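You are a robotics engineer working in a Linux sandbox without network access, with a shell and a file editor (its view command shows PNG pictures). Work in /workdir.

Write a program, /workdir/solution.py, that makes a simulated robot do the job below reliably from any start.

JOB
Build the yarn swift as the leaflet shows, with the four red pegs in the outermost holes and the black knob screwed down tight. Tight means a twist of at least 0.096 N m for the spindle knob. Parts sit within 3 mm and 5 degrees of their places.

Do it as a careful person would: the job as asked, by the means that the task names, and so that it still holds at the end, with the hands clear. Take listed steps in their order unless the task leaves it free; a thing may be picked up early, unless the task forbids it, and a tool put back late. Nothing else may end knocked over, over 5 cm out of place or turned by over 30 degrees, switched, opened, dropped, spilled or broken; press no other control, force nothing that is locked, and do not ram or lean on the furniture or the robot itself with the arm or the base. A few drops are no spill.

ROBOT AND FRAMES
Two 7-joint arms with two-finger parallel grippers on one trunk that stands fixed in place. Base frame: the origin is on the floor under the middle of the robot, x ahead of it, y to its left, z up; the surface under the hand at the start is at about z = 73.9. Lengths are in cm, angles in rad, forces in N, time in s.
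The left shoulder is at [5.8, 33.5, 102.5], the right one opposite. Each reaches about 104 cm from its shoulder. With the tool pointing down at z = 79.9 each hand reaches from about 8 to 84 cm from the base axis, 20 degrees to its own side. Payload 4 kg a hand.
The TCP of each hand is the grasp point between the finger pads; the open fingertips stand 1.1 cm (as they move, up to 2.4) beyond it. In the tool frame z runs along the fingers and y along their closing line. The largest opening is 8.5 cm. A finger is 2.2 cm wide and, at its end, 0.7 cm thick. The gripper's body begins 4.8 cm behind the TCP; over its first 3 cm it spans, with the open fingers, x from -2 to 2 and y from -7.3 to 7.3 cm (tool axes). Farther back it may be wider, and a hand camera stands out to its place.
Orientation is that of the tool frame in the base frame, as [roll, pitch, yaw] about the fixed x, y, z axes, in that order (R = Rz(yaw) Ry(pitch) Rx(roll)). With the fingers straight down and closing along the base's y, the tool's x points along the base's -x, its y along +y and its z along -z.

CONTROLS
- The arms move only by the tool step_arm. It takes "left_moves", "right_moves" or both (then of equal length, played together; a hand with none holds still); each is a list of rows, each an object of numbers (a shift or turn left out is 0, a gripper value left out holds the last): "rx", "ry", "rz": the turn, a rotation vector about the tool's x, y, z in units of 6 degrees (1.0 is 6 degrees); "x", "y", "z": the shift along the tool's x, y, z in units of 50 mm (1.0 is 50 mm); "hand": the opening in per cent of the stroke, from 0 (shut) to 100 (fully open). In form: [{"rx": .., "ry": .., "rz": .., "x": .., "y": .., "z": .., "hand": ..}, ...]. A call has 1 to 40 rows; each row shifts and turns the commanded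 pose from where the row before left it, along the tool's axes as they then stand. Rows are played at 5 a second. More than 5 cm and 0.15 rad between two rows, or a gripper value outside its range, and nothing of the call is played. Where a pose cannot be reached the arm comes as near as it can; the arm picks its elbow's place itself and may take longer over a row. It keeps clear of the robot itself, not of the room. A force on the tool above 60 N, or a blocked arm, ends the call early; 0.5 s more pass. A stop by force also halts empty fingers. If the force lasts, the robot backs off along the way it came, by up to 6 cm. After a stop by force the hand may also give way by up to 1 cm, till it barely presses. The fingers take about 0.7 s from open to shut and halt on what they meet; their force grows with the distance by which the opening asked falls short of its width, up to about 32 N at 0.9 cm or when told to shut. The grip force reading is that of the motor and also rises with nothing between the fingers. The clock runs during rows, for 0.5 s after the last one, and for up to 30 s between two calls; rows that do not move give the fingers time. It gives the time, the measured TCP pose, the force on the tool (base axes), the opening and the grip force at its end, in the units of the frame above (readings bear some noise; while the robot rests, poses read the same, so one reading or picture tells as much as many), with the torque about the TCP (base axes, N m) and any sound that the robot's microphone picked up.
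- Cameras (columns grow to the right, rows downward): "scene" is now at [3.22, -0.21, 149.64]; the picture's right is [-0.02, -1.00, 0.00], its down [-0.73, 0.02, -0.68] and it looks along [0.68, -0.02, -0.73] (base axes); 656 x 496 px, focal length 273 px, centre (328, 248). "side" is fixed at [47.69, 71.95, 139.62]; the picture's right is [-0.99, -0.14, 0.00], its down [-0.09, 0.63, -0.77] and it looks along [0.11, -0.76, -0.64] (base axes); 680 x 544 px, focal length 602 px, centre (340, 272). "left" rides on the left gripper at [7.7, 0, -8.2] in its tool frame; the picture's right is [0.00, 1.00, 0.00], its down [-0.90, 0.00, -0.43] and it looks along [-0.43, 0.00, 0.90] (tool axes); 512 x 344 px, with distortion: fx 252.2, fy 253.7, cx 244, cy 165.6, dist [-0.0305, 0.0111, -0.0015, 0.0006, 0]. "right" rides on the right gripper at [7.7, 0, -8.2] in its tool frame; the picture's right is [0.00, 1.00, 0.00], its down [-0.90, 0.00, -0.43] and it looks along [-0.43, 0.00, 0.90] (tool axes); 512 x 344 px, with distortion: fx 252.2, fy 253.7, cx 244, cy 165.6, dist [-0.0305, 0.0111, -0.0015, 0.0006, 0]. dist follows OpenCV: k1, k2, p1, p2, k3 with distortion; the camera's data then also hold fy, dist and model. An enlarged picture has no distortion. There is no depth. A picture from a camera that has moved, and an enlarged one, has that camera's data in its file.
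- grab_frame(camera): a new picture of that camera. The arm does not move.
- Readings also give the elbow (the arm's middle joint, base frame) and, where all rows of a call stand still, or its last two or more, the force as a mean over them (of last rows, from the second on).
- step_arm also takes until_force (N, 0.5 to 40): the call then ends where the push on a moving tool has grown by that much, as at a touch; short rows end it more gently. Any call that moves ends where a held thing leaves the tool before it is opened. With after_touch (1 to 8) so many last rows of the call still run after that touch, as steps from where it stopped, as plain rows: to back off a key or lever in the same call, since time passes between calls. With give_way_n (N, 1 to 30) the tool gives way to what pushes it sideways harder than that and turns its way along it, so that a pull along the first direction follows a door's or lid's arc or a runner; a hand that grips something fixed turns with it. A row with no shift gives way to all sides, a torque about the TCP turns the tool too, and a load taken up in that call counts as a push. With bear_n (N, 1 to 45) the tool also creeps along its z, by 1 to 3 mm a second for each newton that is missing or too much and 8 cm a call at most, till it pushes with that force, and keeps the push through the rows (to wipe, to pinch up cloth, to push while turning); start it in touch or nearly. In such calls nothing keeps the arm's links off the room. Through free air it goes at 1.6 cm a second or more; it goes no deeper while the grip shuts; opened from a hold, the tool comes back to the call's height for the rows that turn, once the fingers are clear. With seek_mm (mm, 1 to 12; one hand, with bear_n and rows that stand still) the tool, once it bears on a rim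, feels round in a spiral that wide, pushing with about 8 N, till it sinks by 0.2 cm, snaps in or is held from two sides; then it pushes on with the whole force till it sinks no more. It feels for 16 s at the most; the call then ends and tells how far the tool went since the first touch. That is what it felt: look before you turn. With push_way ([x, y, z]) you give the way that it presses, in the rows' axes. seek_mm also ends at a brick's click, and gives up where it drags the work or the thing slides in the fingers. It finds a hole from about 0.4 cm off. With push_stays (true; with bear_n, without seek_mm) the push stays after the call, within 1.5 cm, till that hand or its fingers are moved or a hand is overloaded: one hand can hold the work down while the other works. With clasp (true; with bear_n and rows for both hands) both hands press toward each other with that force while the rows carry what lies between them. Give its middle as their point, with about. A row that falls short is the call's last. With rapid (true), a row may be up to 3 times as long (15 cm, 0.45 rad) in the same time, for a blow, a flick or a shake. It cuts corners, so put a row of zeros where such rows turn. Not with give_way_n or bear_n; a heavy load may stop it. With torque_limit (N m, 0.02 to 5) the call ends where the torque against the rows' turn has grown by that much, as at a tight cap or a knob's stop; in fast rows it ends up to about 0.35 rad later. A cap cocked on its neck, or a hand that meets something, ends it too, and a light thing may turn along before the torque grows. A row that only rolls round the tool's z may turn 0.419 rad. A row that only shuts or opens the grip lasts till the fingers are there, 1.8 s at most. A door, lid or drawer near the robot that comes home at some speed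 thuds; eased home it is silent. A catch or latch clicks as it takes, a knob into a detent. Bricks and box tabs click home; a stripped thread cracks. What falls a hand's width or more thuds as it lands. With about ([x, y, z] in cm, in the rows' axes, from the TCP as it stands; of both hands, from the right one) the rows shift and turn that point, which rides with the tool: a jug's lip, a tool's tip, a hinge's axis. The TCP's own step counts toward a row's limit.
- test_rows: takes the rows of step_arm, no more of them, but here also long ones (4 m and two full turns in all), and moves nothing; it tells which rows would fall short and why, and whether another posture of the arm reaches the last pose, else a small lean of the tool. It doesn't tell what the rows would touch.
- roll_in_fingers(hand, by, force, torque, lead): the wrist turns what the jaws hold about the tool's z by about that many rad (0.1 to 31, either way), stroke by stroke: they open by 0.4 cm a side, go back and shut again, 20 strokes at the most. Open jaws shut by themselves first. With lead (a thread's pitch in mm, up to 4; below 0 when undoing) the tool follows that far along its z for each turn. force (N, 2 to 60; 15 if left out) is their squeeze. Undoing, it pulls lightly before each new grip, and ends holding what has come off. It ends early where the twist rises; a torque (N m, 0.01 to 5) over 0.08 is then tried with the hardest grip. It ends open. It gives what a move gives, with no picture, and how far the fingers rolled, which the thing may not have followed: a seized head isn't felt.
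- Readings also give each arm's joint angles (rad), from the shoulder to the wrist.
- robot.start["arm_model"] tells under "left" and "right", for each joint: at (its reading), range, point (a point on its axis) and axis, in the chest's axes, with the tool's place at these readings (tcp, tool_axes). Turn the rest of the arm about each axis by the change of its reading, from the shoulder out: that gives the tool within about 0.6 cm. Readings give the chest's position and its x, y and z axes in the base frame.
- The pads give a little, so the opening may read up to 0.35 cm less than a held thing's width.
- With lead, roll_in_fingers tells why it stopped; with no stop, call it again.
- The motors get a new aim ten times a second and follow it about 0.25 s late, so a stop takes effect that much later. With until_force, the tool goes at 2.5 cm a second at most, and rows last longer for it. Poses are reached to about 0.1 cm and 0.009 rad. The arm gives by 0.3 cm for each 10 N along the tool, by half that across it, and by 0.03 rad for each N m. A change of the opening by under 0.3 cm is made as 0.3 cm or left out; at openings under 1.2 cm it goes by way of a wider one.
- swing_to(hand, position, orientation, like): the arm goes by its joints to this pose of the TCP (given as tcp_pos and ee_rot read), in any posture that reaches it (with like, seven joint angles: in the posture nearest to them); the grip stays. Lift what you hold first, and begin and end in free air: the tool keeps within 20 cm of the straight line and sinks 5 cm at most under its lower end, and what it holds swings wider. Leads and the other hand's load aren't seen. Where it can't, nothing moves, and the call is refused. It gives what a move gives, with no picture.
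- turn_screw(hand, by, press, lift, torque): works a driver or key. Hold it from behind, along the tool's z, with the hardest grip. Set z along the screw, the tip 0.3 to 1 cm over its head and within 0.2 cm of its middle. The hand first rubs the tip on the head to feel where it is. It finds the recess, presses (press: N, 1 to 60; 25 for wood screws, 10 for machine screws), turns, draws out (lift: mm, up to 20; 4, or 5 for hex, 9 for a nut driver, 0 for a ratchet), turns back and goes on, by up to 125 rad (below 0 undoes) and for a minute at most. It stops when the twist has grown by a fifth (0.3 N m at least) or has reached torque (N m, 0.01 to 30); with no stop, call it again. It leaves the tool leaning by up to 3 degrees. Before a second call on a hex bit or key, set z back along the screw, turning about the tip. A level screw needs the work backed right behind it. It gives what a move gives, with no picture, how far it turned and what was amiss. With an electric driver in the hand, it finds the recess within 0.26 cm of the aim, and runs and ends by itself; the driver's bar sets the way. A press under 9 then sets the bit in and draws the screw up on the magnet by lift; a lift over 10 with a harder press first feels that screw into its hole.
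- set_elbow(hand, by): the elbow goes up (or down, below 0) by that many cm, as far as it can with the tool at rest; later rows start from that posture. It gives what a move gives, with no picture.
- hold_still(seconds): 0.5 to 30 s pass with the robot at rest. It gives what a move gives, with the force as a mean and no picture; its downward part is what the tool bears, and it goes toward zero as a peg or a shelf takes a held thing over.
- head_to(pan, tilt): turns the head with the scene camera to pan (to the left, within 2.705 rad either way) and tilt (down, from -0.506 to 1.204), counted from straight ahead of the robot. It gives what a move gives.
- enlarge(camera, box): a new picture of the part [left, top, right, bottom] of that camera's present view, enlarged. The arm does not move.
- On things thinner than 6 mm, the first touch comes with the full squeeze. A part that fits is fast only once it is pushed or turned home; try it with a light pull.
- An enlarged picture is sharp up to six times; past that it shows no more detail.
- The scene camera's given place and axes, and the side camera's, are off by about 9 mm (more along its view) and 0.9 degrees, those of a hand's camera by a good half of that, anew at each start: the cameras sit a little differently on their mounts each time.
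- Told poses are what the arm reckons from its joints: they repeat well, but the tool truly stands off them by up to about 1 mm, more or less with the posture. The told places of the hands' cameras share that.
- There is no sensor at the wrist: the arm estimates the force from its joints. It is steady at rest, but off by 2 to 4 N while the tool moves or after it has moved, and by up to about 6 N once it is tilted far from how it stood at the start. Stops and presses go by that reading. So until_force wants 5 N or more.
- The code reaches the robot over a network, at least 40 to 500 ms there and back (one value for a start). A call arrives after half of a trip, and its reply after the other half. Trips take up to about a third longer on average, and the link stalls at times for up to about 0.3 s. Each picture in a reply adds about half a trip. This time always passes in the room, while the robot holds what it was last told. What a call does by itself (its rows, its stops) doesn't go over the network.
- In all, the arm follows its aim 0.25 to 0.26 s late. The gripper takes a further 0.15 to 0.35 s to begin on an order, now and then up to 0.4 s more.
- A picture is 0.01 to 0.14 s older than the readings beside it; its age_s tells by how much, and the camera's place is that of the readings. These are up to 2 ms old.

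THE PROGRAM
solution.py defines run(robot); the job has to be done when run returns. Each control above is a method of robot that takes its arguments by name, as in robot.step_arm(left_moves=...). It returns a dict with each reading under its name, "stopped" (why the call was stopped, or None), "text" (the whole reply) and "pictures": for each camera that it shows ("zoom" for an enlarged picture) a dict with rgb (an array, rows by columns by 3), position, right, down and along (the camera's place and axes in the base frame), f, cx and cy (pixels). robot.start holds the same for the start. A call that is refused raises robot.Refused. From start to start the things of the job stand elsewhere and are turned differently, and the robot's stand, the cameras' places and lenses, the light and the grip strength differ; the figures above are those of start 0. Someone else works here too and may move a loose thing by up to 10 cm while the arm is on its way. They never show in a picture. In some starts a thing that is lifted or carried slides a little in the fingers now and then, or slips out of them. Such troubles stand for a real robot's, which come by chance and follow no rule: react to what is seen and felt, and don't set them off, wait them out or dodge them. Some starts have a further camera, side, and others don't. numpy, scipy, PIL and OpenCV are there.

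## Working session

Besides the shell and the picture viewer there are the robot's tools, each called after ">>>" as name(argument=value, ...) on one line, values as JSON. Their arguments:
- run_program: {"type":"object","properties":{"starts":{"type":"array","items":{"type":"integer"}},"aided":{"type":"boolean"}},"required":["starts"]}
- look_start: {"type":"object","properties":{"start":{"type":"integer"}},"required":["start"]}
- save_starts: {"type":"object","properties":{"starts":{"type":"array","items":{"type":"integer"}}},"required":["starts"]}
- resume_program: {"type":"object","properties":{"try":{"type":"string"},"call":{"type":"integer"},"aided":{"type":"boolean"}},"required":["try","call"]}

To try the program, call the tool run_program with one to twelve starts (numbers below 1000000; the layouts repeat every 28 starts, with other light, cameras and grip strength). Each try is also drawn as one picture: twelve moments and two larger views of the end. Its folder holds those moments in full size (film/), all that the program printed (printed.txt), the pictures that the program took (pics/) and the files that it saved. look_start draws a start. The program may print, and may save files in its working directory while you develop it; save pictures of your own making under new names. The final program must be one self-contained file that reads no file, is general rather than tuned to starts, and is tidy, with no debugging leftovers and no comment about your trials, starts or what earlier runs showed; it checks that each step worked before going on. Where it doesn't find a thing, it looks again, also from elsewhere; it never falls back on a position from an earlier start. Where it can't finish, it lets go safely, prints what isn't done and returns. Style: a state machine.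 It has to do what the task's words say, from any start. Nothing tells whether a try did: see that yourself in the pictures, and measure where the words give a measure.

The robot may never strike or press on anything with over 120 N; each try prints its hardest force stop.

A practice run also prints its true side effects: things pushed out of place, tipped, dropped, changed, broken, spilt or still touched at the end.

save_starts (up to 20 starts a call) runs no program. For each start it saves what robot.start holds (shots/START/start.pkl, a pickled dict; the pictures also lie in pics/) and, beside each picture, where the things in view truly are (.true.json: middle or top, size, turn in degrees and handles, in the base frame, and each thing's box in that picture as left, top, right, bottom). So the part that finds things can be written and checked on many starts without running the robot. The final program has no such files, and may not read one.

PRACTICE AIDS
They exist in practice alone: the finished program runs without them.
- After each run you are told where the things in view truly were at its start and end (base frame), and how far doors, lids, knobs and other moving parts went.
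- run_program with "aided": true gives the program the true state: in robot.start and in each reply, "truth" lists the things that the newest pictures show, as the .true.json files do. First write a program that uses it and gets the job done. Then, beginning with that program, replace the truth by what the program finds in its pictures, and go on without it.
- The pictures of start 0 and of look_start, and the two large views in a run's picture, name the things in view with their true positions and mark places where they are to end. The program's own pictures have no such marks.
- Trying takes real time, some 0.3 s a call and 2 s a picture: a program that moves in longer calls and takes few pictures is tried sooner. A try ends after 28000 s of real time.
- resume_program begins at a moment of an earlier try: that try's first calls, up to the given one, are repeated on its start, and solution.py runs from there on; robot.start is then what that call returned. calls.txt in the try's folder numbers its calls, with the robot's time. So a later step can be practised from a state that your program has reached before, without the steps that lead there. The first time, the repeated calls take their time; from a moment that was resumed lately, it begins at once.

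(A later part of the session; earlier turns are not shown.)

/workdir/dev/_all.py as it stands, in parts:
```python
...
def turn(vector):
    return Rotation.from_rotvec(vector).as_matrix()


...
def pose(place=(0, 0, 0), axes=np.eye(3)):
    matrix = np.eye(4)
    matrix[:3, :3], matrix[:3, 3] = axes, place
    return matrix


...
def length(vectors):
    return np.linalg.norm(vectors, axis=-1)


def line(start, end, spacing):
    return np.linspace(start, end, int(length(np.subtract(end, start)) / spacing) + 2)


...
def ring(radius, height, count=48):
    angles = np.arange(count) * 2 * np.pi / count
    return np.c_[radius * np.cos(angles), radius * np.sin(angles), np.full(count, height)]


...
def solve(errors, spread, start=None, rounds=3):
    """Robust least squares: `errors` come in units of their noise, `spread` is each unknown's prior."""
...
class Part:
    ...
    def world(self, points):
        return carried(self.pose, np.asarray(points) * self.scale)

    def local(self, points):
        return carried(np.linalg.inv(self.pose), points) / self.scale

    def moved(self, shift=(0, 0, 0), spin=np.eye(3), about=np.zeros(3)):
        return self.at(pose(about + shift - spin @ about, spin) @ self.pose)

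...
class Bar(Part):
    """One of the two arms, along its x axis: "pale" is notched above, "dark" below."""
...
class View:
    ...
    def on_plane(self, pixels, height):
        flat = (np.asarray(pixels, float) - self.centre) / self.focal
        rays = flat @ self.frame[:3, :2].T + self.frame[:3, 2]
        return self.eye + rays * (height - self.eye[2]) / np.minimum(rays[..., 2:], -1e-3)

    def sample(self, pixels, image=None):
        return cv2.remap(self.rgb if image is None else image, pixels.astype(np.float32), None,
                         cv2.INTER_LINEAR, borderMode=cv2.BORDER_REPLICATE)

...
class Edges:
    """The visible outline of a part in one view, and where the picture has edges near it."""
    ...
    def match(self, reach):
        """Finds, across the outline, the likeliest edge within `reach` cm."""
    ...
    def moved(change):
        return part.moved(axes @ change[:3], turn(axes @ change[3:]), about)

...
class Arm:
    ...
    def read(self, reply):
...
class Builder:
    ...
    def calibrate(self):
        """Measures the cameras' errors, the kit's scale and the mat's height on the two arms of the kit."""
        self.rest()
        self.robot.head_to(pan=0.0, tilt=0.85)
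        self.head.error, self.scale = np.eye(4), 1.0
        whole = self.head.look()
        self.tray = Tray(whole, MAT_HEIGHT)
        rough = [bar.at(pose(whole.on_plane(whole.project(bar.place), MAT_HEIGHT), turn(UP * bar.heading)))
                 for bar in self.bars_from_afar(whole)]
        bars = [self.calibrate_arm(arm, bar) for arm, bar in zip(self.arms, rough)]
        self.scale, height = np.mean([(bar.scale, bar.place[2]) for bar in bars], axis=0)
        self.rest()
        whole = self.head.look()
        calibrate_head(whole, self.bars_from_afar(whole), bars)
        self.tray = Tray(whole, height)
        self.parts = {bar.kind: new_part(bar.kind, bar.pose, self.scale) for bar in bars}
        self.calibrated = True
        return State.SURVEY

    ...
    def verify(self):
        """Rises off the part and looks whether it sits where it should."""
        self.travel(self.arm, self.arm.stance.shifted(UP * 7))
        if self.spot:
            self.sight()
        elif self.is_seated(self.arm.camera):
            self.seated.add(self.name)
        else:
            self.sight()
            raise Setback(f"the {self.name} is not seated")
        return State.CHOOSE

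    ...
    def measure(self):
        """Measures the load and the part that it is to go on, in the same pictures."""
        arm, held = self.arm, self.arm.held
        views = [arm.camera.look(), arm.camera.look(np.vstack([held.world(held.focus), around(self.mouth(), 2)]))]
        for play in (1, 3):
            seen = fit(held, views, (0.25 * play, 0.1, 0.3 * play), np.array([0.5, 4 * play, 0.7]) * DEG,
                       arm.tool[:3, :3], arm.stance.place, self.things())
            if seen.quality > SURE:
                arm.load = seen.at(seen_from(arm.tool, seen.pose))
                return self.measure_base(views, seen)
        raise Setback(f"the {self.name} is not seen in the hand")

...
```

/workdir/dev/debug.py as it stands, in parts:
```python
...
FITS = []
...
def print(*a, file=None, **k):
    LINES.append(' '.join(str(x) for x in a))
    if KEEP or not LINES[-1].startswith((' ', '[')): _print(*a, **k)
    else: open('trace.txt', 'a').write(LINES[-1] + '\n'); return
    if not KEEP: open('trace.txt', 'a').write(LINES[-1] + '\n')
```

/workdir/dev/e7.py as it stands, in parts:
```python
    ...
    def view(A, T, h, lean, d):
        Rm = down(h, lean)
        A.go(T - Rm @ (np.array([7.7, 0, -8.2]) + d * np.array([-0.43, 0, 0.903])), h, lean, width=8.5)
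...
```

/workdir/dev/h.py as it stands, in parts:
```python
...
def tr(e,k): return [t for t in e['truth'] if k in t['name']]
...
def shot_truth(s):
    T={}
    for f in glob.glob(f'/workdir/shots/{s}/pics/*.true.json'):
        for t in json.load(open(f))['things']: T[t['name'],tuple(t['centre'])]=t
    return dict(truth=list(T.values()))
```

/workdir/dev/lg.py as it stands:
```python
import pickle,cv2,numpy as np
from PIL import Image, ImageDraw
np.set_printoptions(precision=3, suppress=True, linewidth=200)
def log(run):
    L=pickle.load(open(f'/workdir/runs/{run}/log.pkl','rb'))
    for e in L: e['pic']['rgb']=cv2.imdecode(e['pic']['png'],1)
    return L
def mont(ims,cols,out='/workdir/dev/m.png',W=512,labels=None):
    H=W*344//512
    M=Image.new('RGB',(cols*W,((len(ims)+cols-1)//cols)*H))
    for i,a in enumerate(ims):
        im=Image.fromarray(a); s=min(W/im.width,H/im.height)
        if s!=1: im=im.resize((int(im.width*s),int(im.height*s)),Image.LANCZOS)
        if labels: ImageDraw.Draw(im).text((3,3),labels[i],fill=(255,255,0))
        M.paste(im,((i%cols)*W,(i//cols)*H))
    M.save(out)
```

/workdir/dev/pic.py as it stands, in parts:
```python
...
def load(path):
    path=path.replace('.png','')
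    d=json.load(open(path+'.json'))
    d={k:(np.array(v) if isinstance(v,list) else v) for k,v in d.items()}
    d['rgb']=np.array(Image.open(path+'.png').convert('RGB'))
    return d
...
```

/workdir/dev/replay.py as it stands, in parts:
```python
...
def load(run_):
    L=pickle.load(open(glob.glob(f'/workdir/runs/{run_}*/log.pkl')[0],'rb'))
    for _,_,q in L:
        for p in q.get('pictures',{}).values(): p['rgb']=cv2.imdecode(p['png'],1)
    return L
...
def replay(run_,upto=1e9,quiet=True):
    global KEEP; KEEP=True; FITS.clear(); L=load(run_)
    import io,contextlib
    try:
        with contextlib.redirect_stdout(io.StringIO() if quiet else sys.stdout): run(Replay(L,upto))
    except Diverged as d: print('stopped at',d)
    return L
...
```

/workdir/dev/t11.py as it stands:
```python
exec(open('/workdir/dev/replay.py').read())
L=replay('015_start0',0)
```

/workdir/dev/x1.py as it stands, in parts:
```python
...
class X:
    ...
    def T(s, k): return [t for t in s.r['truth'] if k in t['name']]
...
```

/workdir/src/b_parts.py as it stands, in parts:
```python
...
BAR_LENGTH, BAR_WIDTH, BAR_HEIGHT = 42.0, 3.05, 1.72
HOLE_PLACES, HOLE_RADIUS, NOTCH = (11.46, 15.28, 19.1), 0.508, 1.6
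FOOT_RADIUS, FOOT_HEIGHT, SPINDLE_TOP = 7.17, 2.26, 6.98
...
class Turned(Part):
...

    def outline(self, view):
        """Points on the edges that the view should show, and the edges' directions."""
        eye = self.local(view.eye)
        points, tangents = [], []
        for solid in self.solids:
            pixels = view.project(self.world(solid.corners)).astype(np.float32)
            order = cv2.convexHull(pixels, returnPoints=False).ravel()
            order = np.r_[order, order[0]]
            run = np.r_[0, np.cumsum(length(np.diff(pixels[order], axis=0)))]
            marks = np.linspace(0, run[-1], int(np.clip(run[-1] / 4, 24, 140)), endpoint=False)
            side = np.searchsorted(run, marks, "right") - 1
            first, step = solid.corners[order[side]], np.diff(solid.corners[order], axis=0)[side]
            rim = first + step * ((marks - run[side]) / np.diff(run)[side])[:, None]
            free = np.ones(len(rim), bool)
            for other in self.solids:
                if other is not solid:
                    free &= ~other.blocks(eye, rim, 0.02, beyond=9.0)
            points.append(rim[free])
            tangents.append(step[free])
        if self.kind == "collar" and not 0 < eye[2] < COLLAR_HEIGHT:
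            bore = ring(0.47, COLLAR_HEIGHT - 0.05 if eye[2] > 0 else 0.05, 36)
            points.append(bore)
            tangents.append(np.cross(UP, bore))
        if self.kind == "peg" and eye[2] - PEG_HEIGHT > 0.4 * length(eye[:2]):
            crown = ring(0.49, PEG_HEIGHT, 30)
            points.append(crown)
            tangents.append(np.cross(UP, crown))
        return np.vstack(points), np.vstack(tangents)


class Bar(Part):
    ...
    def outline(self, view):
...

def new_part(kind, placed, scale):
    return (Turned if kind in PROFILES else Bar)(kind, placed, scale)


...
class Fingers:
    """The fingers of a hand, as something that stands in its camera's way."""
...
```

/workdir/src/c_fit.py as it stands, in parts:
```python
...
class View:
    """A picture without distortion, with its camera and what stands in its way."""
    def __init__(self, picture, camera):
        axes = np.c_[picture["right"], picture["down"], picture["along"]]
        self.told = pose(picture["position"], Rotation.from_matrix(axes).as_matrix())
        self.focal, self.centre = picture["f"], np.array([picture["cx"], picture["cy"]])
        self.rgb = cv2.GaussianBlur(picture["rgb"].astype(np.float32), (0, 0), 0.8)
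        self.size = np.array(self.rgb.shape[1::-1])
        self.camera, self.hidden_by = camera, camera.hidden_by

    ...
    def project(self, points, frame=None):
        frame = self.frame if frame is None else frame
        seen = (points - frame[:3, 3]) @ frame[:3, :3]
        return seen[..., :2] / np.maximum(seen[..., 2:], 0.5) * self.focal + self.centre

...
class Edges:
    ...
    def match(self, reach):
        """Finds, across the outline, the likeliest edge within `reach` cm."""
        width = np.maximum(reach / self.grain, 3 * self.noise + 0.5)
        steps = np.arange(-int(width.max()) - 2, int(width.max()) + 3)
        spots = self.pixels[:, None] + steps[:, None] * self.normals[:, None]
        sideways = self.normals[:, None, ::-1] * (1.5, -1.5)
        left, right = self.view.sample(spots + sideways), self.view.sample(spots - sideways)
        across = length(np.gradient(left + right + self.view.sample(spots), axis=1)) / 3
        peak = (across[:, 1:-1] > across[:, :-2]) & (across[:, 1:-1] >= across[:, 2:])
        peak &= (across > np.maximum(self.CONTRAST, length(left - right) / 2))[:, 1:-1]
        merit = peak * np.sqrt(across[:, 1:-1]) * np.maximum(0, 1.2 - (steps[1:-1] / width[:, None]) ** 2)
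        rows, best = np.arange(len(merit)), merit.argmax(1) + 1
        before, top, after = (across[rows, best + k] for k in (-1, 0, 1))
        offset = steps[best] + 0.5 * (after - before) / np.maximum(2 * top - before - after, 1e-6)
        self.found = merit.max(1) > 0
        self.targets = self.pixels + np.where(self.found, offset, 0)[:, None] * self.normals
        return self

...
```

View /workdir/dev/m.png

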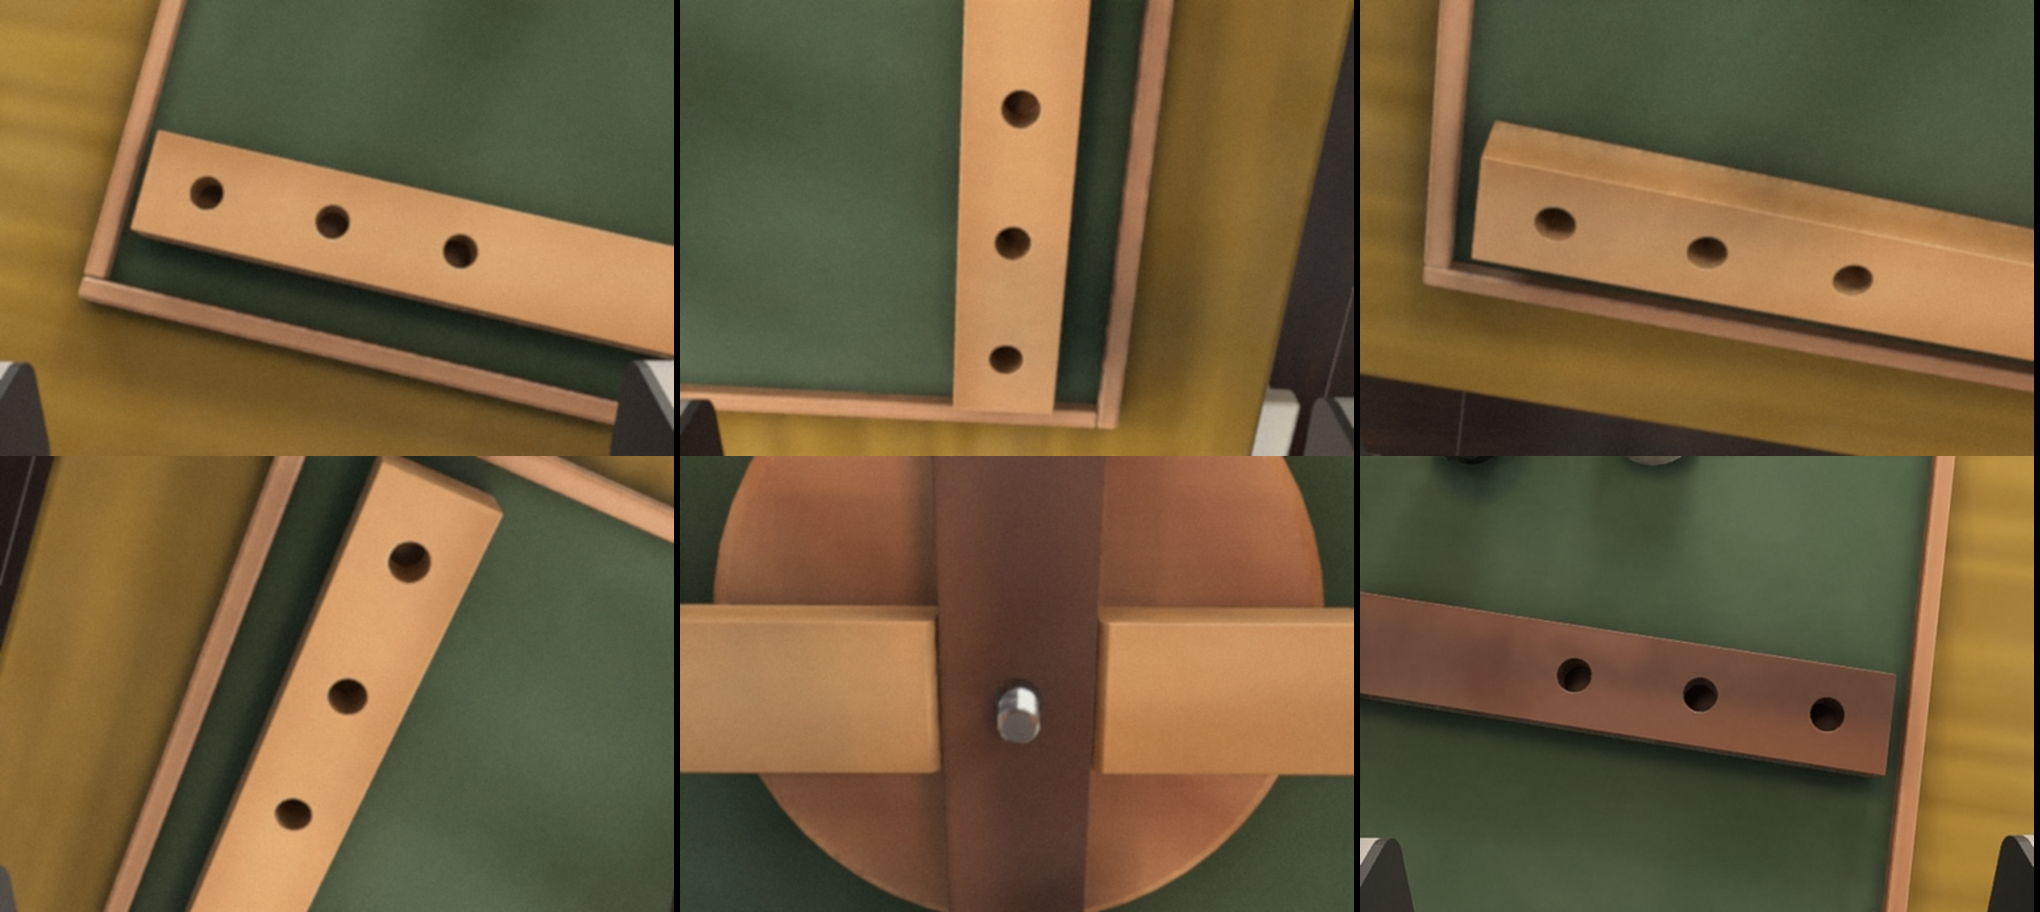

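```bash
cd /workdir && cat > /tmp/a.py <<'EOF'
exec(open('/workdir/dev/replay.py').read())
import collections
R=collections.defaultdict(list)
for run_ in ('015_start0','015_start3','016_start3','016_start9'):
    replay(run_,182)
    for n,who,p,r,vs,hid,err in FITS:
        if isinstance(r,Bar) and who in('calibrate_arm','sight','is_seated') and r.quality>0.7:
            v=vs[0]; old=v.camera.error; v.camera.error=err
            # refit with the peg holes' centres only
            Es=[Edges(r,w,hid).match(0.1) for w in vs]
            def cls(P):
                dh=np.min(length(P[:,None]-Bar.holes),1)
                return np.where(dh<0.6,'hole',np.where(length(P[:,:2])<0.6,'mid',np.where(abs(P[:,0])>20.9,'end',np.where(P[:,2]>1,'top','bottom'))))
            def errors(c):
                q=r.moved(c[:3],turn(c[3:]),r.middle)
                return np.concatenate([E.errors(q) for E in Es]),np.concatenate([E.found*np.where(cls(E.points)=='hole',1,np.where(cls(E.points)=='mid',0,0.02)) for E in Es])
            c=solve(errors,[.5,.5,.5,.003,.003,.02],rounds=5); q=r.moved(c[:3],turn(c[3:]),r.middle)
            for E in Es:
                P=E.points;C=cls(P)
                for k in set(C):
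                    m=(C==k)&E.found
                    if m.sum()<8: continue
                    W=q.world(P[m]); T=np.array([q.local(E.view.on_plane(t,w[2])) for t,w in zip(E.targets[m],W)])
                    if k=='hole': d=np.min(length((T[:,None]-Bar.holes)[...,:2]),1).mean()
                    elif k=='mid': d=length(T[:,:2]).mean()
                    elif k=='end': d=np.median(abs(T[:,0]))
                    elif k=='top':
                        if min((T[:,1]>0).sum(),(T[:,1]<0).sum())<5 or abs(q.local(E.view.eye)[1])>1.5: continue
                        d=np.median(T[T[:,1]>0,1])-np.median(T[T[:,1]<0,1])
                    else: continue
                    R[k,r.kind,who,'zoom' if E.view.focal>300 else 'wide'].append(d)
            v.camera.error=old
for k in sorted(R): print(k,np.round(R[k],3).tolist())
EOF
python3 /tmp/a.py; python3 - <<'EOF'
exec(open('/workdir/dev/h.py').read())
for s in list(range(0,20,2)):
    e=shot_truth(s); print(s,[ (tr(e,k) or [dict(size=0)])[0]['size'] for k in ('pale','foot','collar','knob','peg')])
EOF
```

```text
stopped at 7 enlarge
stopped at 7 enlarge
stopped at 183 step_arm
(np.str_('end'), 'dark', 'calibrate_arm', 'zoom') [21.03, 21.012, 20.987, 21.011, 21.007, 20.993]
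(np.str_('end'), 'dark', 'is_seated', 'wide') [21.127]
(np.str_('end'), 'dark', 'sight', 'wide') [21.11, 21.118]
(np.str_('end'), 'pale', 'calibrate_arm', 'zoom') [21.031, 21.038, 21.024, 21.042, 21.028, 21.037, 21.027]
(np.str_('end'), 'pale', 'is_seated', 'wide') [21.128, 21.07]
(np.str_('end'), 'pale', 'sight', 'wide') [21.098, 21.064]
(np.str_('hole'), 'dark', 'calibrate_arm', 'zoom') [0.504, 0.498, 0.503, 0.506, 0.503, 0.504]
(np.str_('hole'), 'dark', 'is_seated', 'wide') [0.441]
(np.str_('hole'), 'dark', 'sight', 'wide') [0.451, 0.426]
(np.str_('hole'), 'pale', 'calibrate_arm', 'zoom') [0.493, 0.493, 0.496, 0.492, 0.489, 0.488, 0.494]
(np.str_('hole'), 'pale', 'is_seated', 'wide') [0.436, 0.425]
(np.str_('hole'), 'pale', 'sight', 'wide') [0.432, 0.417]
(np.str_('mid'), 'dark', 'calibrate_arm', 'zoom') [0.462, 0.459]
(np.str_('mid'), 'dark', 'sight', 'wide') [0.446, 0.461]
(np.str_('mid'), 'dark', 'sight', 'zoom') [0.47, 0.464]
(np.str_('mid'), 'pale', 'calibrate_arm', 'zoom') [0.488, 0.482]
(np.str_('mid'), 'pale', 'sight', 'wide') [0.416, 0.374]
(np.str_('mid'), 'pale', 'sight', 'zoom') [0.461, 0.495]
(np.str_('top'), 'dark', 'calibrate_arm', 'zoom') [3.051, 3.061]
(np.str_('top'), 'dark', 'is_seated', 'wide') [3.068]
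(np.str_('top'), 'dark', 'is_seated', 'zoom') [3.085]
(np.str_('top'), 'dark', 'sight', 'wide') [3.091, 3.093]
(np.str_('top'), 'dark', 'sight', 'zoom') [3.092, 3.104]
(np.str_('top'), 'pale', 'calibrate_arm', 'zoom') [3.081, 3.091]
(np.str_('top'), 'pale', 'is_seated', 'wide') [3.128, 3.114]
(np.str_('top'), 'pale', 'is_seated', 'zoom') [3.086, 3.073]
(np.str_('top'), 'pale', 'sight', 'wide') [3.13, 3.128]
(np.str_('top'), 'pale', 'sight', 'zoom') [3.083, 3.073]
0 [[42.1, 3.1, 1.7], [14.3, 14.3, 7.0], [3.2, 3.1, 1.5], [3.2, 3.2, 2.9], [1.8, 1.8, 8.6]]
2 [[42.9, 3.1, 1.8], [14.6, 14.6, 7.2], [3.3, 3.2, 1.6], [3.2, 3.2, 2.9], [1.9, 1.9, 8.8]]
4 [[41.3, 3.0, 1.7], [14.1, 14.1, 6.9], [3.2, 3.0, 1.5], [3.1, 3.1, 2.8], [1.8, 1.8, 8.5]]
6 [[42.5, 3.1, 1.7], [14.5, 14.5, 7.1], [3.3, 3.1, 1.5], [3.2, 3.2, 2.9], [1.8, 1.8, 8.7]]
8 [[40.8, 3.0, 1.7], [13.9, 13.9, 6.8], [3.2, 3.0, 1.5], [3.1, 3.1, 2.8], [1.8, 1.8, 8.3]]
10 [[41.0, 3.0, 1.7], [14.0, 14.0, 6.8], [3.2, 3.0, 1.5], [3.1, 3.1, 2.8], [1.8, 1.8, 8.4]]
12 [[42.2, 3.1, 1.7], [14.4, 14.4, 7.1], [3.3, 3.1, 1.5], [3.2, 3.2, 2.9], [1.8, 1.8, 8.6]]
14 [[42.3, 3.1, 1.7], [14.4, 14.4, 7.1], [3.3, 3.1, 1.5], [3.2, 3.2, 2.9], [1.8, 1.8, 8.7]]
16 [[43.8, 3.2, 1.8], [14.9, 14.9, 7.3], [3.4, 3.2, 1.6], [3.3, 3.3, 3.0], [1.9, 1.9, 9.0]]
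18 [[42.1, 3.1, 1.7], [14.3, 14.3, 7.0], [3.3, 3.1, 1.5], [3.2, 3.2, 2.9], [1.8, 1.8, 8.6]]
```

```bash
cd /workdir && cat > /tmp/a.py <<'EOF'
exec(open('/workdir/dev/replay.py').read())
import collections
R=collections.defaultdict(list)
for run_ in ('016_start3','016_start9'):
    L=replay(run_,240)
    for n,who,p,r,vs,hid,err in FITS:
        if len(vs)==2 and r.quality>0.7 and vs[1].focal>1.8*vs[0].focal and who in ('sight','is_seated','measure_base'):
            vs[0].camera.error=err
            for g in (1,1.6,2.2):
                out=[]
                for k,v in enumerate(vs):
                    raw=L[n-1+k][2]['pictures']['zoom']['rgb'].astype(np.float32)
                    v.rgb=cv2.GaussianBlur(100*(raw/100)**g,(0,0),0.8)
                    E=Edges(r,v,hid).match(0.1)
                    out.append((E,((E.targets-E.pixels)*E.normals).sum(1)*E.grain))
                (A,a),(Z,z)=out
                D=length(Z.world[:,None]-A.world); j=D.argmin(1); m=(D.min(1)<0.15)&Z.found&A.found[j]
                lum=lambda s:np.log(Z.view.sample((Z.pixels+s*4*Z.normals)[None])[0].mean(1)+1)/g
                c=lum(-1)-lum(1)   # >0: bright behind
                d=(a[j]*np.sign((A.normals[j]*Z.normals).sum(1))-z)/(A.grain[j]-Z.grain)
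                if isinstance(r,Bar): m&=abs(Z.points[:,1])>1
                for lo,hi in((.15,.4),(.4,.8),(.8,3)):
                    mm=m&(abs(c)>lo)&(abs(c)<hi); R[run_,g,lo]+=list((d*np.sign(c))[mm])
                R[run_,g,9]+=list((d*Z.normals[:,0])[m&(abs(Z.normals[:,0])>.8)]); R[run_,g,10]+=list((d*Z.normals[:,1])[m&(abs(Z.normals[:,1])>.8)])
for k in sorted(R): print(k,len(R[k]),np.round(np.percentile(R[k],[25,50,75]),2))
EOF
python3 /tmp/a.py
```

```text
stopped at 241 enlargeTraceback (most recent call last):
  File "/tmp/a.py", line 14, in <module>
    E=Edges(r,v,hid).match(0.1)
  File "/workdir/dev/_all.py", line 436, in match
    steps = np.arange(-int(width.max()) - 2, int(width.max()) + 3)
                           ~~~~~~~~~^^
    return umr_maximum(a, axis, None, out, keepdims, initial, where)
ValueError: zero-size array to reduction operation maximum which has no identity
```

```bash
cd /workdir && sed -i 's/            vs\[0\].camera.error=err/            vs[0].camera.error=err\n            if min(len(Edges(r,v,hid).points) for v in vs)<5: continue/' /tmp/a.py && python3 /tmp/a.py
```

```text
stopped at 241 enlarge
('016_start3', 1, 0.15) 31 [-0.28  0.03  0.23]
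('016_start3', 1, 0.4) 189 [-0.1   0.09  0.28]
('016_start3', 1, 0.8) 133 [-0.03  0.16  0.35]
('016_start3', 1, 9) 187 [-0.38 -0.18  0.01]
('016_start3', 1, 10) 105 [-0.22 -0.11  0.08]
('016_start3', 1.6, 0.15) 34 [-0.29  0.03  0.21]
('016_start3', 1.6, 0.4) 187 [-0.16  0.04  0.22]
('016_start3', 1.6, 0.8) 132 [-0.15  0.06  0.25]
('016_start3', 1.6, 9) 187 [-0.34 -0.19 -0.02]
('016_start3', 1.6, 10) 105 [-0.22 -0.12  0.02]
('016_start3', 2.2, 0.15) 39 [-0.26 -0.03  0.18]
('016_start3', 2.2, 0.4) 180 [-0.24  0.    0.17]
('016_start3', 2.2, 0.8) 131 [-0.22 -0.02  0.21]
('016_start3', 2.2, 9) 184 [-0.36 -0.19 -0.05]
('016_start3', 2.2, 10) 105 [-0.26 -0.1   0.  ]
('016_start9', 1, 0.15) 191 [-0.63 -0.18  0.22]
('016_start9', 1, 0.4) 312 [-0.09  0.17  0.49]
('016_start9', 1, 0.8) 813 [-0.12  0.14  0.46]
('016_start9', 1, 9) 693 [-0.56 -0.27 -0.01]
('016_start9', 1, 10) 428 [-0.38 -0.14  0.15]
('016_start9', 1.6, 0.15) 195 [-0.63 -0.21  0.16]
('016_start9', 1.6, 0.4) 284 [-0.21  0.1   0.41]
('016_start9', 1.6, 0.8) 832 [-0.25  0.03  0.35]
('016_start9', 1.6, 9) 691 [-0.47 -0.29 -0.08]
('016_start9', 1.6, 10) 426 [-0.36 -0.16  0.09]
('016_start9', 2.2, 0.15) 197 [-0.7  -0.25  0.12]
('016_start9', 2.2, 0.4) 257 [-0.35 -0.02  0.33]
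('016_start9', 2.2, 0.8) 843 [-0.38 -0.04  0.26]
('016_start9', 2.2, 9) 688 [-0.5  -0.3  -0.12]
('016_start9', 2.2, 10) 425 [-0.43 -0.16  0.08]
```

```bash
cd /workdir && cp -r src dev/src_016 && cat > dev/refit.py <<'EOF'
"""collects the fits of recorded tries (with the source they ran with) into a pickle of plain data"""
import sys,glob,pickle,cv2,numpy as np
def collect(run_):
    d=glob.glob(f'/workdir/runs/{run_}*')[0]
    G={}; exec(compile(open(d+'/solution.py').read(),'sol','exec'),G); G['KEEP']=True
    L=[e for f in sorted(glob.glob(d+'/log*.pkl')) for e in pickle.load(open(f,'rb'))]
    for _,_,q in L:
        for p in q.get('pictures',{}).values(): p['rgb']=cv2.imdecode(p['png'],1)
    class Div(BaseException): pass
    class Replay:
        class Refused(Exception): pass
        def __init__(s): s.i,s.start=0,L[0][2]
        def __getattr__(s,name):
            def call(**kw):
                s.i+=1
                if s.i>=len(L) or L[s.i][0]!=name: raise Div()
                return L[s.i][2]
            return call
    V=G['View']; init=V.__init__
    def ini(s,p,c): init(s,p,c); s.pic={k:v for k,v in p.items() if k!='rgb'}
    V.__init__=ini
    F=G['Fingers']; fi=F.__init__
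    def fin(s,t,o): fi(s,t,o); s.args=(t,float(o))
    F.__init__=fin
    out=[]; f0=G['_fit']; P=lambda p:(p.kind,p.pose.copy(),p.scale)
    def fit(part,views,shift,tilt=(0,0,0),axes=np.eye(3),about=None,hidden_by=(),tries=3):
        r=f0(part,views,shift,tilt,axes,about,hidden_by,tries)
        who=sys._getframe(1).f_code.co_name
        if who=='settle': who=sys._getframe(2).f_code.co_name
        out.append(dict(n=len(G['REC'].log)-1,who=who,part=P(part),res=P(r),q=r.quality,shift=shift,tilt=tilt,axes=axes,about=about,hid=[P(h) for h in hidden_by],tries=tries,truth=G['REC'].truth,
             views=[(v.pic,v.camera.name,v.camera.error.copy(),[h.args for h in v.hidden_by if hasattr(h,'args')]) for v in views]))
        return r
    G['fit']=fit; G['_print']=lambda *a,**k:None
    try: G['run'](Replay())
    except Div: pass
    pickle.dump(out,open(f'/workdir/dev/fits_{run_}.pkl','wb')); print(run_,len(out))
if __name__=='__main__':
    for r in sys.argv[1:]: collect(r)
EOF
python3 dev/refit.py 016_start3 016_start9
cat >> dev/h.py <<'EOF'
import types
def fit_case(c):
    vs=[]
    for pic,name,err,fing in c['views']:
        vs.append(View({**pic,'rgb':cv2.imdecode(pic['png'],1)},types.SimpleNamespace(name=name,error=err,hidden_by=[Fingers(*a) for a in fing])))
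    return new_part(*c['part']),vs,[new_part(*h) for h in c['hid']]
def terr(r,c):
    ts=[t for t in c['truth'] if r.kind in t['name']]
    return min((r.middle-t['centre'] for t in ts),key=length) if ts else np.full(3,np.nan)
def cases(*runs): return [dict(c,run=r,id=i) for r in runs for i,c in enumerate(pickle.load(open(f'/workdir/dev/fits_{r}.pkl','rb')))]
EOF
python3 - <<'EOF'
import re
p='/workdir/src/b_parts.py'; s=open(p).read()
s=s.replace("HOLE_PLACES, HOLE_RADIUS, NOTCH = (11.46, 15.28, 19.1), 0.508, 1.6","HOLE_PLACES, HOLE_RADIUS, BORE_RADIUS, NOTCH = (11.46, 15.28, 19.1), 0.508, 0.468, 1.6")
s=s.replace("bore = ring(0.47,","bore = ring(BORE_RADIUS,")
a=s.index("    def outline(self, view):\n        eye = self.local(view.eye)\n        half_length"); b=s.index("def new_part")
s=s[:a]+'''    def outline(self, view):
        eye = self.local(view.eye)
        x, y = BAR_LENGTH / 2, BAR_WIDTH / 2
        faces = [((end * x, 0.2 - y), (end * x, y - 0.2), end * eye[0] - x) for end in (-1, 1)]
        faces += [((end * (NOTCH + 0.3), side * y), (end * (x - 0.2), side * y), side * eye[1] - y)
                  for end in (-1, 1) for side in (-1, 1)]
        edges = [ring(HOLE_RADIUS, 0) + hole for hole in self.holes]
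        edges.append(ring(BORE_RADIUS, BAR_HEIGHT / 2 if self.kind == "pale" else BAR_HEIGHT))
        for start, end, before in faces:
            if before > 0:
                edges.append(line((*start, 0), (*end, 0), 0.15))
            if not 0 < before < 0.15 * eye[2]:
                edges.append(line((*start, BAR_HEIGHT), (*end, BAR_HEIGHT), 0.15))
        points, tangents = np.vstack(edges), np.vstack([np.gradient(edge, axis=0) for edge in edges])
        run = np.cumsum(length(np.diff(view.project(self.world(points)), axis=0)))
        spaced = np.flatnonzero(np.diff(run // 5)) + 1
        return points[spaced], tangents[spaced]


'''+s[b:]
open(p,'w').write(s)
p='/workdir/src/c_fit.py'; s=open(p).read()
s=s.replace('self.rgb = cv2.GaussianBlur(picture["rgb"].astype(np.float32), (0, 0), 0.8)','self.rgb = np.sqrt(cv2.GaussianBlur(picture["rgb"].astype(np.float32) ** 2, (0, 0), 0.8))')
s=s.replace('''        across = length(np.gradient(left + right + self.view.sample(spots), axis=1)) / 3
''','''        light = (left ** 2 + right ** 2 + self.view.sample(spots) ** 2) / 3  # a lens blurs light, not grey levels
        across = length(np.gradient(light, axis=1)) / np.sqrt(4 * light.mean((1, 2)) + 1)[:, None]
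''')
open(p,'w').write(s)
EOF
cat > /tmp/b.py <<'EOF'
exec(open('/workdir/dev/h.py').read()); np.set_printoptions(precision=2)
for c in cases('016_start3','016_start9'):
    if c['who']=='identify': continue
    p,vs,hid=fit_case(c); t=time.time()
    r=fit(p,vs,c['shift'],c['tilt'],c['axes'],c['about'],hid,c['tries'])
    print(c['run'][-2:],c['id'],c['who'][:12],vs[0].camera.name[0],p.kind,f"{c['q']:.2f}",terr(new_part(*c['res']),c),f'-> {r.quality:.2f}',terr(r,c),f'{time.time()-t:.1f}s')
EOF
python3 /tmp/b.py
```

```text
016_start3 64
016_start9 123
t3 0 fit_whole_ba s pale 0.90 [-1.91 -0.22  0.42] -> 0.93 [-1.83 -0.2   0.29] 0.1s
t3 1 fit_whole_ba s pale 0.69 [-2.58 -3.98  0.41] -> 0.73 [-2.53 -3.97  0.33] 0.1s
t3 2 fit_whole_ba s pale 0.68 [-1.2   3.57  0.37] -> 0.76 [-1.15  3.57  0.28] 0.1s
t3 3 fit_whole_ba s dark 0.94 [-1.86  0.4   1.  ] -> 1.00 [-1.87  0.39  1.  ] 0.1s
t3 4 fit_whole_ba s dark 0.70 [-2.56 -3.38  1.02] -> 0.82 [-2.54 -3.38  0.99] 0.1s
t3 5 fit_whole_ba s dark 0.71 [-1.12  4.14  0.88] -> 0.81 [-1.15  4.13  0.91] 0.1s
t3 6 fit_whole_ba l pale 0.77 [-0.17 -0.09  0.39] -> 0.95 [-0.2  -0.18  0.34] 0.1s
t3 7 fit_whole_ba l pale 0.54 [-0.87 -3.84  0.54] -> 0.77 [-0.9  -3.87  0.4 ] 0.1s
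t3 8 fit_whole_ba l pale 0.58 [0.56 3.65 0.37] -> 0.79 [0.54 3.61 0.39] 0.1s
t3 9 calibrate_ar l pale 0.97 [0.01 0.34 0.37] -> 0.99 [0.01 0.34 0.34] 0.1s
t3 10 calibrate_ar l pale 0.97 [-0.07  0.05  0.02] -> 0.99 [-0.1   0.04 -0.02] 0.1s
t3 11 calibrate_ar l pale 0.98 [-0.   -0.06  0.18] -> 1.00 [ 0.01 -0.07  0.17] 0.1s
t3 12 calibrate_ar l pale 0.77 [0.03 0.02 0.15] -> 0.99 [-0.03 -0.05 -0.04] 0.1s
t3 13 fit_whole_ba r dark 0.89 [-0.12 -0.08  0.92] -> 0.97 [-0.15 -0.11  0.88] 0.1s
t3 14 fit_whole_ba r dark 0.65 [-0.81 -3.8   0.78] -> 0.79 [-0.83 -3.84  0.86] 0.1s
t3 15 fit_whole_ba r dark 0.64 [0.58 3.7  0.84] -> 0.78 [0.55 3.67 0.78] 0.1s
t3 16 calibrate_ar r dark 0.99 [-0.3  -0.34  0.69] -> 0.98 [-0.3  -0.31  0.73] 0.1s
t3 17 calibrate_ar r dark 0.99 [-0.22 -0.06  0.34] -> 0.99 [-0.28 -0.06  0.26] 0.1s
t3 18 calibrate_ar r dark 1.00 [-0.19 -0.14  0.38] -> 0.78 [-0.06 -1.05 -0.82] 0.1s
t3 19 calibrate_ar r dark 0.76 [-0.02 -0.05  0.02] -> 0.91 [-0.36 -0.04 -1.27] 0.1s
t3 20 fit_whole_ba s pale 0.90 [-1.34  0.04 -0.53] -> 0.93 [-1.25  0.07 -0.68] 0.1s
t3 21 fit_whole_ba s pale 0.70 [-1.99 -3.76 -0.59] -> 0.75 [-1.96 -3.75 -0.64] 0.1s
t3 22 fit_whole_ba s pale 0.67 [-0.63  3.88 -0.59] -> 0.74 [-0.58  3.89 -0.66] 0.1s
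t3 23 fit_whole_ba s dark 0.94 [-1.3   0.18  0.04] -> 1.00 [-1.31  0.17  0.05] 0.1s
t3 24 fit_whole_ba s dark 0.71 [-1.96 -3.66  0.  ] -> 0.83 [-1.98 -3.66  0.03] 0.1s
t3 25 fit_whole_ba s dark 0.70 [-0.55  3.97 -0.07] -> 0.82 [-0.58  3.97 -0.03] 0.1s
t3 41 sight r collar 0.87 [-0.07  0.02 -0.1 ] -> 0.95 [-0.1   0.02 -0.16] 0.1s
t3 42 measure r collar 0.77 [ 0.08 -0.01 -0.11] -> 0.81 [ 0.05 -0.   -0.15] 0.1s
t3 43 measure_base r foot 0.99 [ 0.04 -0.08 -0.04] -> 0.97 [ 0.04 -0.08 -0.07] 0.1s
t3 44 measure r collar 0.82 [ 0.   -0.04 -0.15] -> 0.86 [-0.02 -0.02 -0.18] 0.1s
t3 45 measure_base r foot 0.99 [ 0.04 -0.06 -0.05] -> 0.98 [ 0.03 -0.06 -0.07] 0.1s
t3 46 measure r collar 0.78 [ 0.01 -0.05 -0.12] -> 0.81 [ 0.   -0.05 -0.13] 0.1s
t3 47 measure_base r foot 0.99 [ 0.05 -0.05 -0.04] -> 0.99 [ 0.04 -0.05 -0.06] 0.1s
t3 48 measure_base r foot 0.99 [ 0.05 -0.1  -0.01] -> 0.98 [ 0.04 -0.09 -0.04] 0.1s
t3 49 is_seated r collar 1.00 [ 0.03 -0.04 -0.08] -> 1.00 [ 0.01 -0.03 -0.12] 0.1s
t3 50 sight l pale 0.75 [-0.03 -0.17  0.09] -> 0.98 [-0.01 -0.06 -0.04] 0.2s
t3 51 measure l pale 0.66 [-0.06 -0.12 -0.05] -> 0.94 [-0.07 -0.12 -0.05] 0.1s
t3 52 measure_base l foot 1.00 [ 0.01 -0.03 -0.04] -> 1.00 [ 0.01 -0.04 -0.06] 0.1s
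t3 53 measure l pale 0.74 [ 0.   -0.01 -0.14] -> 0.96 [ 0.04 -0.07 -0.13] 0.1s
t3 54 measure_base l foot 0.99 [ 0.04 -0.05 -0.04] -> 1.00 [ 0.04 -0.05 -0.05] 0.2s
t3 55 measure l pale 0.72 [-0.03 -0.01 -0.11] -> 0.95 [ 0.01 -0.08 -0.12] 0.1s
t3 56 measure_base l foot 0.99 [ 0.02 -0.05 -0.04] -> 0.99 [ 0.02 -0.05 -0.06] 0.2s
t3 57 measure l pale 0.71 [-0.04 -0.01 -0.12] -> 0.96 [-0.   -0.08 -0.12] 0.1s
t3 58 measure_base l foot 0.99 [ 0.03 -0.04 -0.04] -> 0.99 [ 0.03 -0.04 -0.06] 0.2s
t3 59 measure_base l foot 0.99 [ 0.04 -0.03 -0.  ] -> 0.98 [ 0.04 -0.03 -0.02] 0.1s
t3 60 is_seated l pale 0.87 [-0.01 -0.01  0.  ] -> 0.98 [ 0.02 -0.05 -0.  ] 0.2s
t3 61 sight r dark 0.82 [-0.1  -0.1  -0.16] -> 0.98 [-0.09 -0.05 -0.19] 0.2s
t3 62 measure r dark 0.60 [-0.18 -0.05 -0.46] -> 0.63 [-0.19 -0.05 -0.47] 0.1s
t3 63 measure r dark 0.56 [-0.04 -0.02 -0.16] -> 0.65 [-0.05  0.1  -0.1 ] 0.2s
t9 0 fit_whole_ba s pale 0.95 [-1.43  0.03  1.93] -> 0.97 [-1.17  0.19  1.57] 0.1s
t9 1 fit_whole_ba s pale 0.68 [-1.1  -3.74  1.87] -> 0.77 [-1.05 -3.73  1.82] 0.1s
t9 2 fit_whole_ba s pale 0.70 [-1.66  3.9   1.84] -> 0.77 [-1.61  3.92  1.78] 0.1s
t9 3 fit_whole_ba s dark 0.96 [-1.14  0.4   2.11] -> 0.98 [-1.17  0.39  2.15] 0.1s
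t9 4 fit_whole_ba s dark 0.71 [-0.9  -3.41  2.18] -> 0.81 [-0.95 -3.41  2.23] 0.1s
t9 5 fit_whole_ba s dark 0.69 [-1.45  4.22  2.13] -> 0.78 [-1.51  4.2   2.19] 0.1s
t9 6 fit_whole_ba l pale 0.71 [ 0.22  0.07 -0.18] -> 0.97 [ 0.22  0.06 -0.2 ] 0.1s
t9 7 fit_whole_ba l pale 0.51 [ 0.53 -3.67  0.09] -> 0.77 [ 0.47 -3.73 -0.08] 0.1s
t9 8 fit_whole_ba l pale 0.56 [0.   3.97 0.01] -> 0.79 [-0.01  3.92 -0.08] 0.1s
t9 9 calibrate_ar l pale 0.94 [ 0.18  0.23 -0.1 ] -> 0.79 [ 0.39  1.   -1.33] 0.1s
t9 10 calibrate_ar l pale 0.94 [ 0.35  0.15 -0.11] -> 1.00 [ 0.35  0.17 -0.23] 0.1s
t9 11 calibrate_ar l pale 0.89 [-0.07  0.   -0.26] -> 0.98 [-0.14 -0.01 -0.37] 0.1s
t9 12 calibrate_ar l pale 0.98 [0.16 0.04 0.01] -> 0.82 [0.17 0.01 0.02] 0.1s
t9 13 calibrate_ar l pale 0.76 [0.2  0.06 0.34] -> 0.99 [ 0.1  -0.04 -0.14] 0.1s
t9 14 fit_whole_ba r dark 0.88 [ 0.02 -0.01  0.79] -> 0.97 [-0.01 -0.05  0.76] 0.1s
t9 15 fit_whole_ba r dark 0.63 [ 0.28 -3.83  0.74] -> 0.77 [ 0.25 -3.84  0.74] 0.1s
t9 16 fit_whole_ba r dark 0.64 [-0.24  3.8   0.74] -> 0.77 [-0.28  3.78  0.65] 0.1s
t9 17 calibrate_ar r dark 1.00 [-0.26 -0.21  0.56] -> 0.79 [ 0.01 -0.94 -0.53] 0.1s
t9 18 calibrate_ar r dark 1.00 [-0.05  0.2   0.03] -> 0.99 [-0.05  0.23  0.06] 0.1s
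t9 19 calibrate_ar r dark 1.00 [-0.06 -0.08 -0.  ] -> 0.77 [ 0.21 -0.69 -0.99] 0.1s
t9 20 calibrate_ar r dark 0.74 [-0.02  0.03  0.21] -> 0.90 [-0.36 -0.16 -1.14] 0.1s
t9 21 fit_whole_ba s pale 0.95 [-1.11  0.24  1.47] -> 0.97 [-0.82  0.41  1.06] 0.1s
t9 22 fit_whole_ba s pale 0.68 [-0.76 -3.55  1.39] -> 0.76 [-0.72 -3.54  1.35] 0.1s
t9 23 fit_whole_ba s pale 0.71 [-1.35  4.14  1.39] -> 0.77 [-1.29  4.16  1.32] 0.1s
t9 24 fit_whole_ba s dark 0.95 [-0.75  0.38  1.63] -> 0.98 [-0.8   0.36  1.68] 0.1s
t9 25 fit_whole_ba s dark 0.71 [-0.5  -3.46  1.69] -> 0.80 [-0.56 -3.47  1.76] 0.1s
t9 26 fit_whole_ba s dark 0.69 [-1.06  4.21  1.65] -> 0.79 [-1.11  4.2   1.7 ] 0.1s
t9 35 sight l foot 1.00 [-0.01  0.03 -0.13] -> 1.00 [-0.02  0.03 -0.2 ] 0.2s
t9 36 sight l foot 0.99 [ 0.    0.   -0.15] -> 0.99 [-0.01 -0.   -0.22] 0.2s
t9 37 sight r collar 0.87 [-0.05  0.01  0.09] -> 0.93 [-0.07  0.02  0.04] 0.1s
t9 38 sight r collar 0.88 [-0.    0.02  0.11] -> 0.94 [-0.02  0.03  0.05] 0.1s
t9 39 sight r collar 0.87 [ 0.02 -0.04  0.09] -> 0.92 [ 0.01 -0.05  0.04] 0.1s
t9 40 sight l collar 0.82 [ 0.03 -0.08 -0.18] -> 0.92 [-0.01 -0.08 -0.28] 0.1s
t9 41 measure l collar 0.72 [-0.01 -0.07 -0.09] -> 0.74 [-0.06 -0.07 -0.17] 0.1s
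t9 42 measure_base l foot 1.00 [-0.02 -0.01 -0.17] -> 0.99 [-0.02 -0.02 -0.22] 0.1s
t9 43 measure l collar 0.81 [-0.04 -0.09 -0.2 ] -> 0.82 [-0.08 -0.09 -0.25] 0.1s
t9 44 measure_base l foot 0.99 [-0.06 -0.02 -0.18] -> 0.98 [-0.08 -0.02 -0.23] 0.1s
t9 45 measure l collar 0.82 [ 0.02 -0.04 -0.11] -> 0.83 [-0.02 -0.04 -0.16] 0.1s
t9 46 measure_base l foot 0.99 [-0.03 -0.   -0.16] -> 0.98 [-0.05 -0.   -0.21] 0.1s
t9 47 measure_base l foot 1.00 [-0.03  0.01 -0.15] -> 0.99 [-0.06  0.   -0.2 ] 0.1s
t9 48 is_seated l collar 1.00 [ 0.02  0.01 -0.18] -> 0.99 [-0.01  0.01 -0.23] 0.1s
t9 49 sight l pale 0.71 [ 0.12 -0.14  0.07] -> 0.97 [ 0.11  0.02 -0.18] 0.2s
t9 50 measure l pale 0.69 [ 0.08 -0.   -0.25] -> 0.94 [ 0.04  0.06 -0.26] 0.2s
t9 51 measure_base l foot 1.00 [-0.01  0.1  -0.16] -> 0.99 [-0.    0.1  -0.21] 0.2s
t9 52 measure l pale 0.67 [ 0.09 -0.04 -0.2 ] -> 0.94 [ 0.03  0.03 -0.22] 0.1s
t9 53 measure_base l foot 0.99 [-0.    0.06 -0.16] -> 0.99 [-0.01  0.07 -0.2 ] 0.2s
t9 54 measure l pale 0.68 [ 0.09 -0.01 -0.25] -> 0.98 [ 0.03  0.06 -0.28] 0.1s
t9 55 measure_base l foot 0.99 [-0.02  0.08 -0.16] -> 0.99 [-0.02  0.08 -0.2 ] 0.2s
t9 56 measure_base l foot 0.99 [ 0.01  0.07 -0.17] -> 0.99 [-0.    0.08 -0.21] 0.1s
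t9 57 is_seated l pale 0.82 [ 0.03  0.01 -0.16] -> 0.97 [ 0.04 -0.   -0.24] 0.2s
t9 58 sight l dark 0.74 [ 0.07 -0.08 -0.12] -> 0.99 [ 0.06  0.01 -0.21] 0.2s
t9 59 measure l dark 0.79 [-0.06 -0.13 -0.26] -> 0.90 [-0.02 -0.1  -0.24] 0.2s
t9 60 measure_base l foot 1.00 [-0.04 -0.05 -0.16] -> 0.99 [-0.04 -0.05 -0.21] 0.1s
t9 61 measure_base l pale 0.93 [ 0.   -0.09 -0.22] -> 1.00 [-0.   -0.08 -0.25] 0.2s
t9 62 measure l dark 0.75 [ 0.01 -0.13 -0.32] -> 0.85 [ 0.04 -0.1  -0.26] 0.2s
t9 63 measure_base l foot 0.99 [ 0.   -0.04 -0.17] -> 1.00 [-0.01 -0.05 -0.21] 0.2s
t9 64 measure_base l pale 0.88 [ 0.04 -0.07 -0.23] -> 0.90 [ 0.04 -0.08 -0.25] 0.2s
t9 65 measure l dark 0.83 [ 0.   -0.15 -0.29] -> 0.89 [ 0.05 -0.11 -0.24] 0.2s
t9 66 measure_base l foot 1.00 [-0.02 -0.05 -0.17] -> 1.00 [-0.02 -0.06 -0.2 ] 0.1s
t9 67 measure_base l pale 0.84 [ 0.03 -0.08 -0.24] -> 0.87 [ 0.04 -0.1  -0.24] 0.2s
t9 68 measure_base l foot 0.99 [-0.05 -0.03 -0.16] -> 1.00 [-0.06 -0.04 -0.2 ] 0.1s
t9 69 measure_base l pale 0.81 [-0.02 -0.06 -0.23] -> 0.88 [-0.   -0.09 -0.25] 0.2s
t9 70 is_seated l dark 0.83 [-0.19 -0.24 -0.45] -> 0.91 [-0.16 -0.23 -0.48] 0.2s
t9 71 sight l knob 0.86 [-0.01  0.02 -0.44] -> 0.85 [-0.02  0.02 -0.45] 0.1s
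t9 72 sight l knob 0.88 [ 0.02  0.02 -0.42] -> 0.87 [ 0.01  0.03 -0.42] 0.1s
t9 73 measure l knob 0.84 [ 0.01 -0.04 -0.29] -> 0.84 [ 0.02 -0.04 -0.23] 0.1s
t9 74 measure_base l foot 1.00 [ 0.05  0.02 -0.15] -> 1.00 [ 0.05  0.02 -0.2 ] 0.1s
t9 75 measure l knob 0.86 [-0.06 -0.08 -0.25] -> 0.86 [-0.05 -0.08 -0.22] 0.1s
t9 76 measure_base l foot 1.00 [ 0.06 -0.01 -0.12] -> 1.00 [ 0.05 -0.01 -0.18] 0.1s
t9 77 measure l knob 0.87 [-0.05 -0.02 -0.29] -> 0.86 [-0.06 -0.01 -0.26] 0.1s
t9 78 measure_base l foot 1.00 [ 0.04 -0.01 -0.13] -> 1.00 [ 0.03 -0.   -0.19] 0.1s
t9 79 measure l knob 0.79 [ 0.03 -0.04 -0.19] -> 0.75 [ 0.02 -0.04 -0.19] 0.1s
t9 80 measure_base l foot 1.00 [ 0.04 -0.01 -0.12] -> 1.00 [ 0.03 -0.   -0.16] 0.1s
t9 81 measure l knob 0.82 [ 0.06 -0.13 -0.17] -> 0.79 [ 0.05 -0.13 -0.17] 0.1s
t9 82 measure_base l foot 1.00 [ 0.06 -0.01 -0.11] -> 1.00 [ 0.05 -0.02 -0.17] 0.1s
t9 83 measure l knob 0.80 [-0.01 -0.05 -0.17] -> 0.79 [-0.   -0.05 -0.12] 0.1s
t9 84 measure_base l foot 1.00 [ 0.07 -0.01 -0.11] -> 1.00 [ 0.06 -0.01 -0.17] 0.1s
t9 85 measure l knob 0.74 [ 0.01 -0.06 -0.27] -> 0.73 [-0.03 -0.09 -0.33] 0.1s
t9 86 measure_base l foot 1.00 [ 0.05  0.01 -0.12] -> 1.00 [ 0.05  0.01 -0.17] 0.1s
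t9 87 measure l knob 0.80 [ 0.08 -0.15 -0.32] -> 0.81 [ 0.1  -0.11 -0.2 ] 0.1s
t9 88 measure_base l foot 1.00 [ 0.06 -0.   -0.1 ] -> 1.00 [ 0.05 -0.01 -0.15] 0.1s
t9 89 measure l knob 0.81 [-0.03 -0.16 -0.47] -> 0.77 [-0.01 -0.11 -0.38] 0.1s
t9 90 measure_base l foot 1.00 [ 0.04  0.02 -0.1 ] -> 1.00 [ 0.03  0.01 -0.15] 0.1s
t9 91 measure_base l foot 1.00 [ 0.07  0.01 -0.03] -> 0.98 [ 0.06  0.   -0.13] 0.1s
t9 92 is_seated l knob 0.43 [-2.83 -1.99  0.44] -> 0.44 [-2.82 -1.99  0.56] 0.1s
t9 93 sight l knob 0.41 [-2.82 -1.95  0.39] -> 0.45 [-2.83 -1.97  0.41] 0.1s
```

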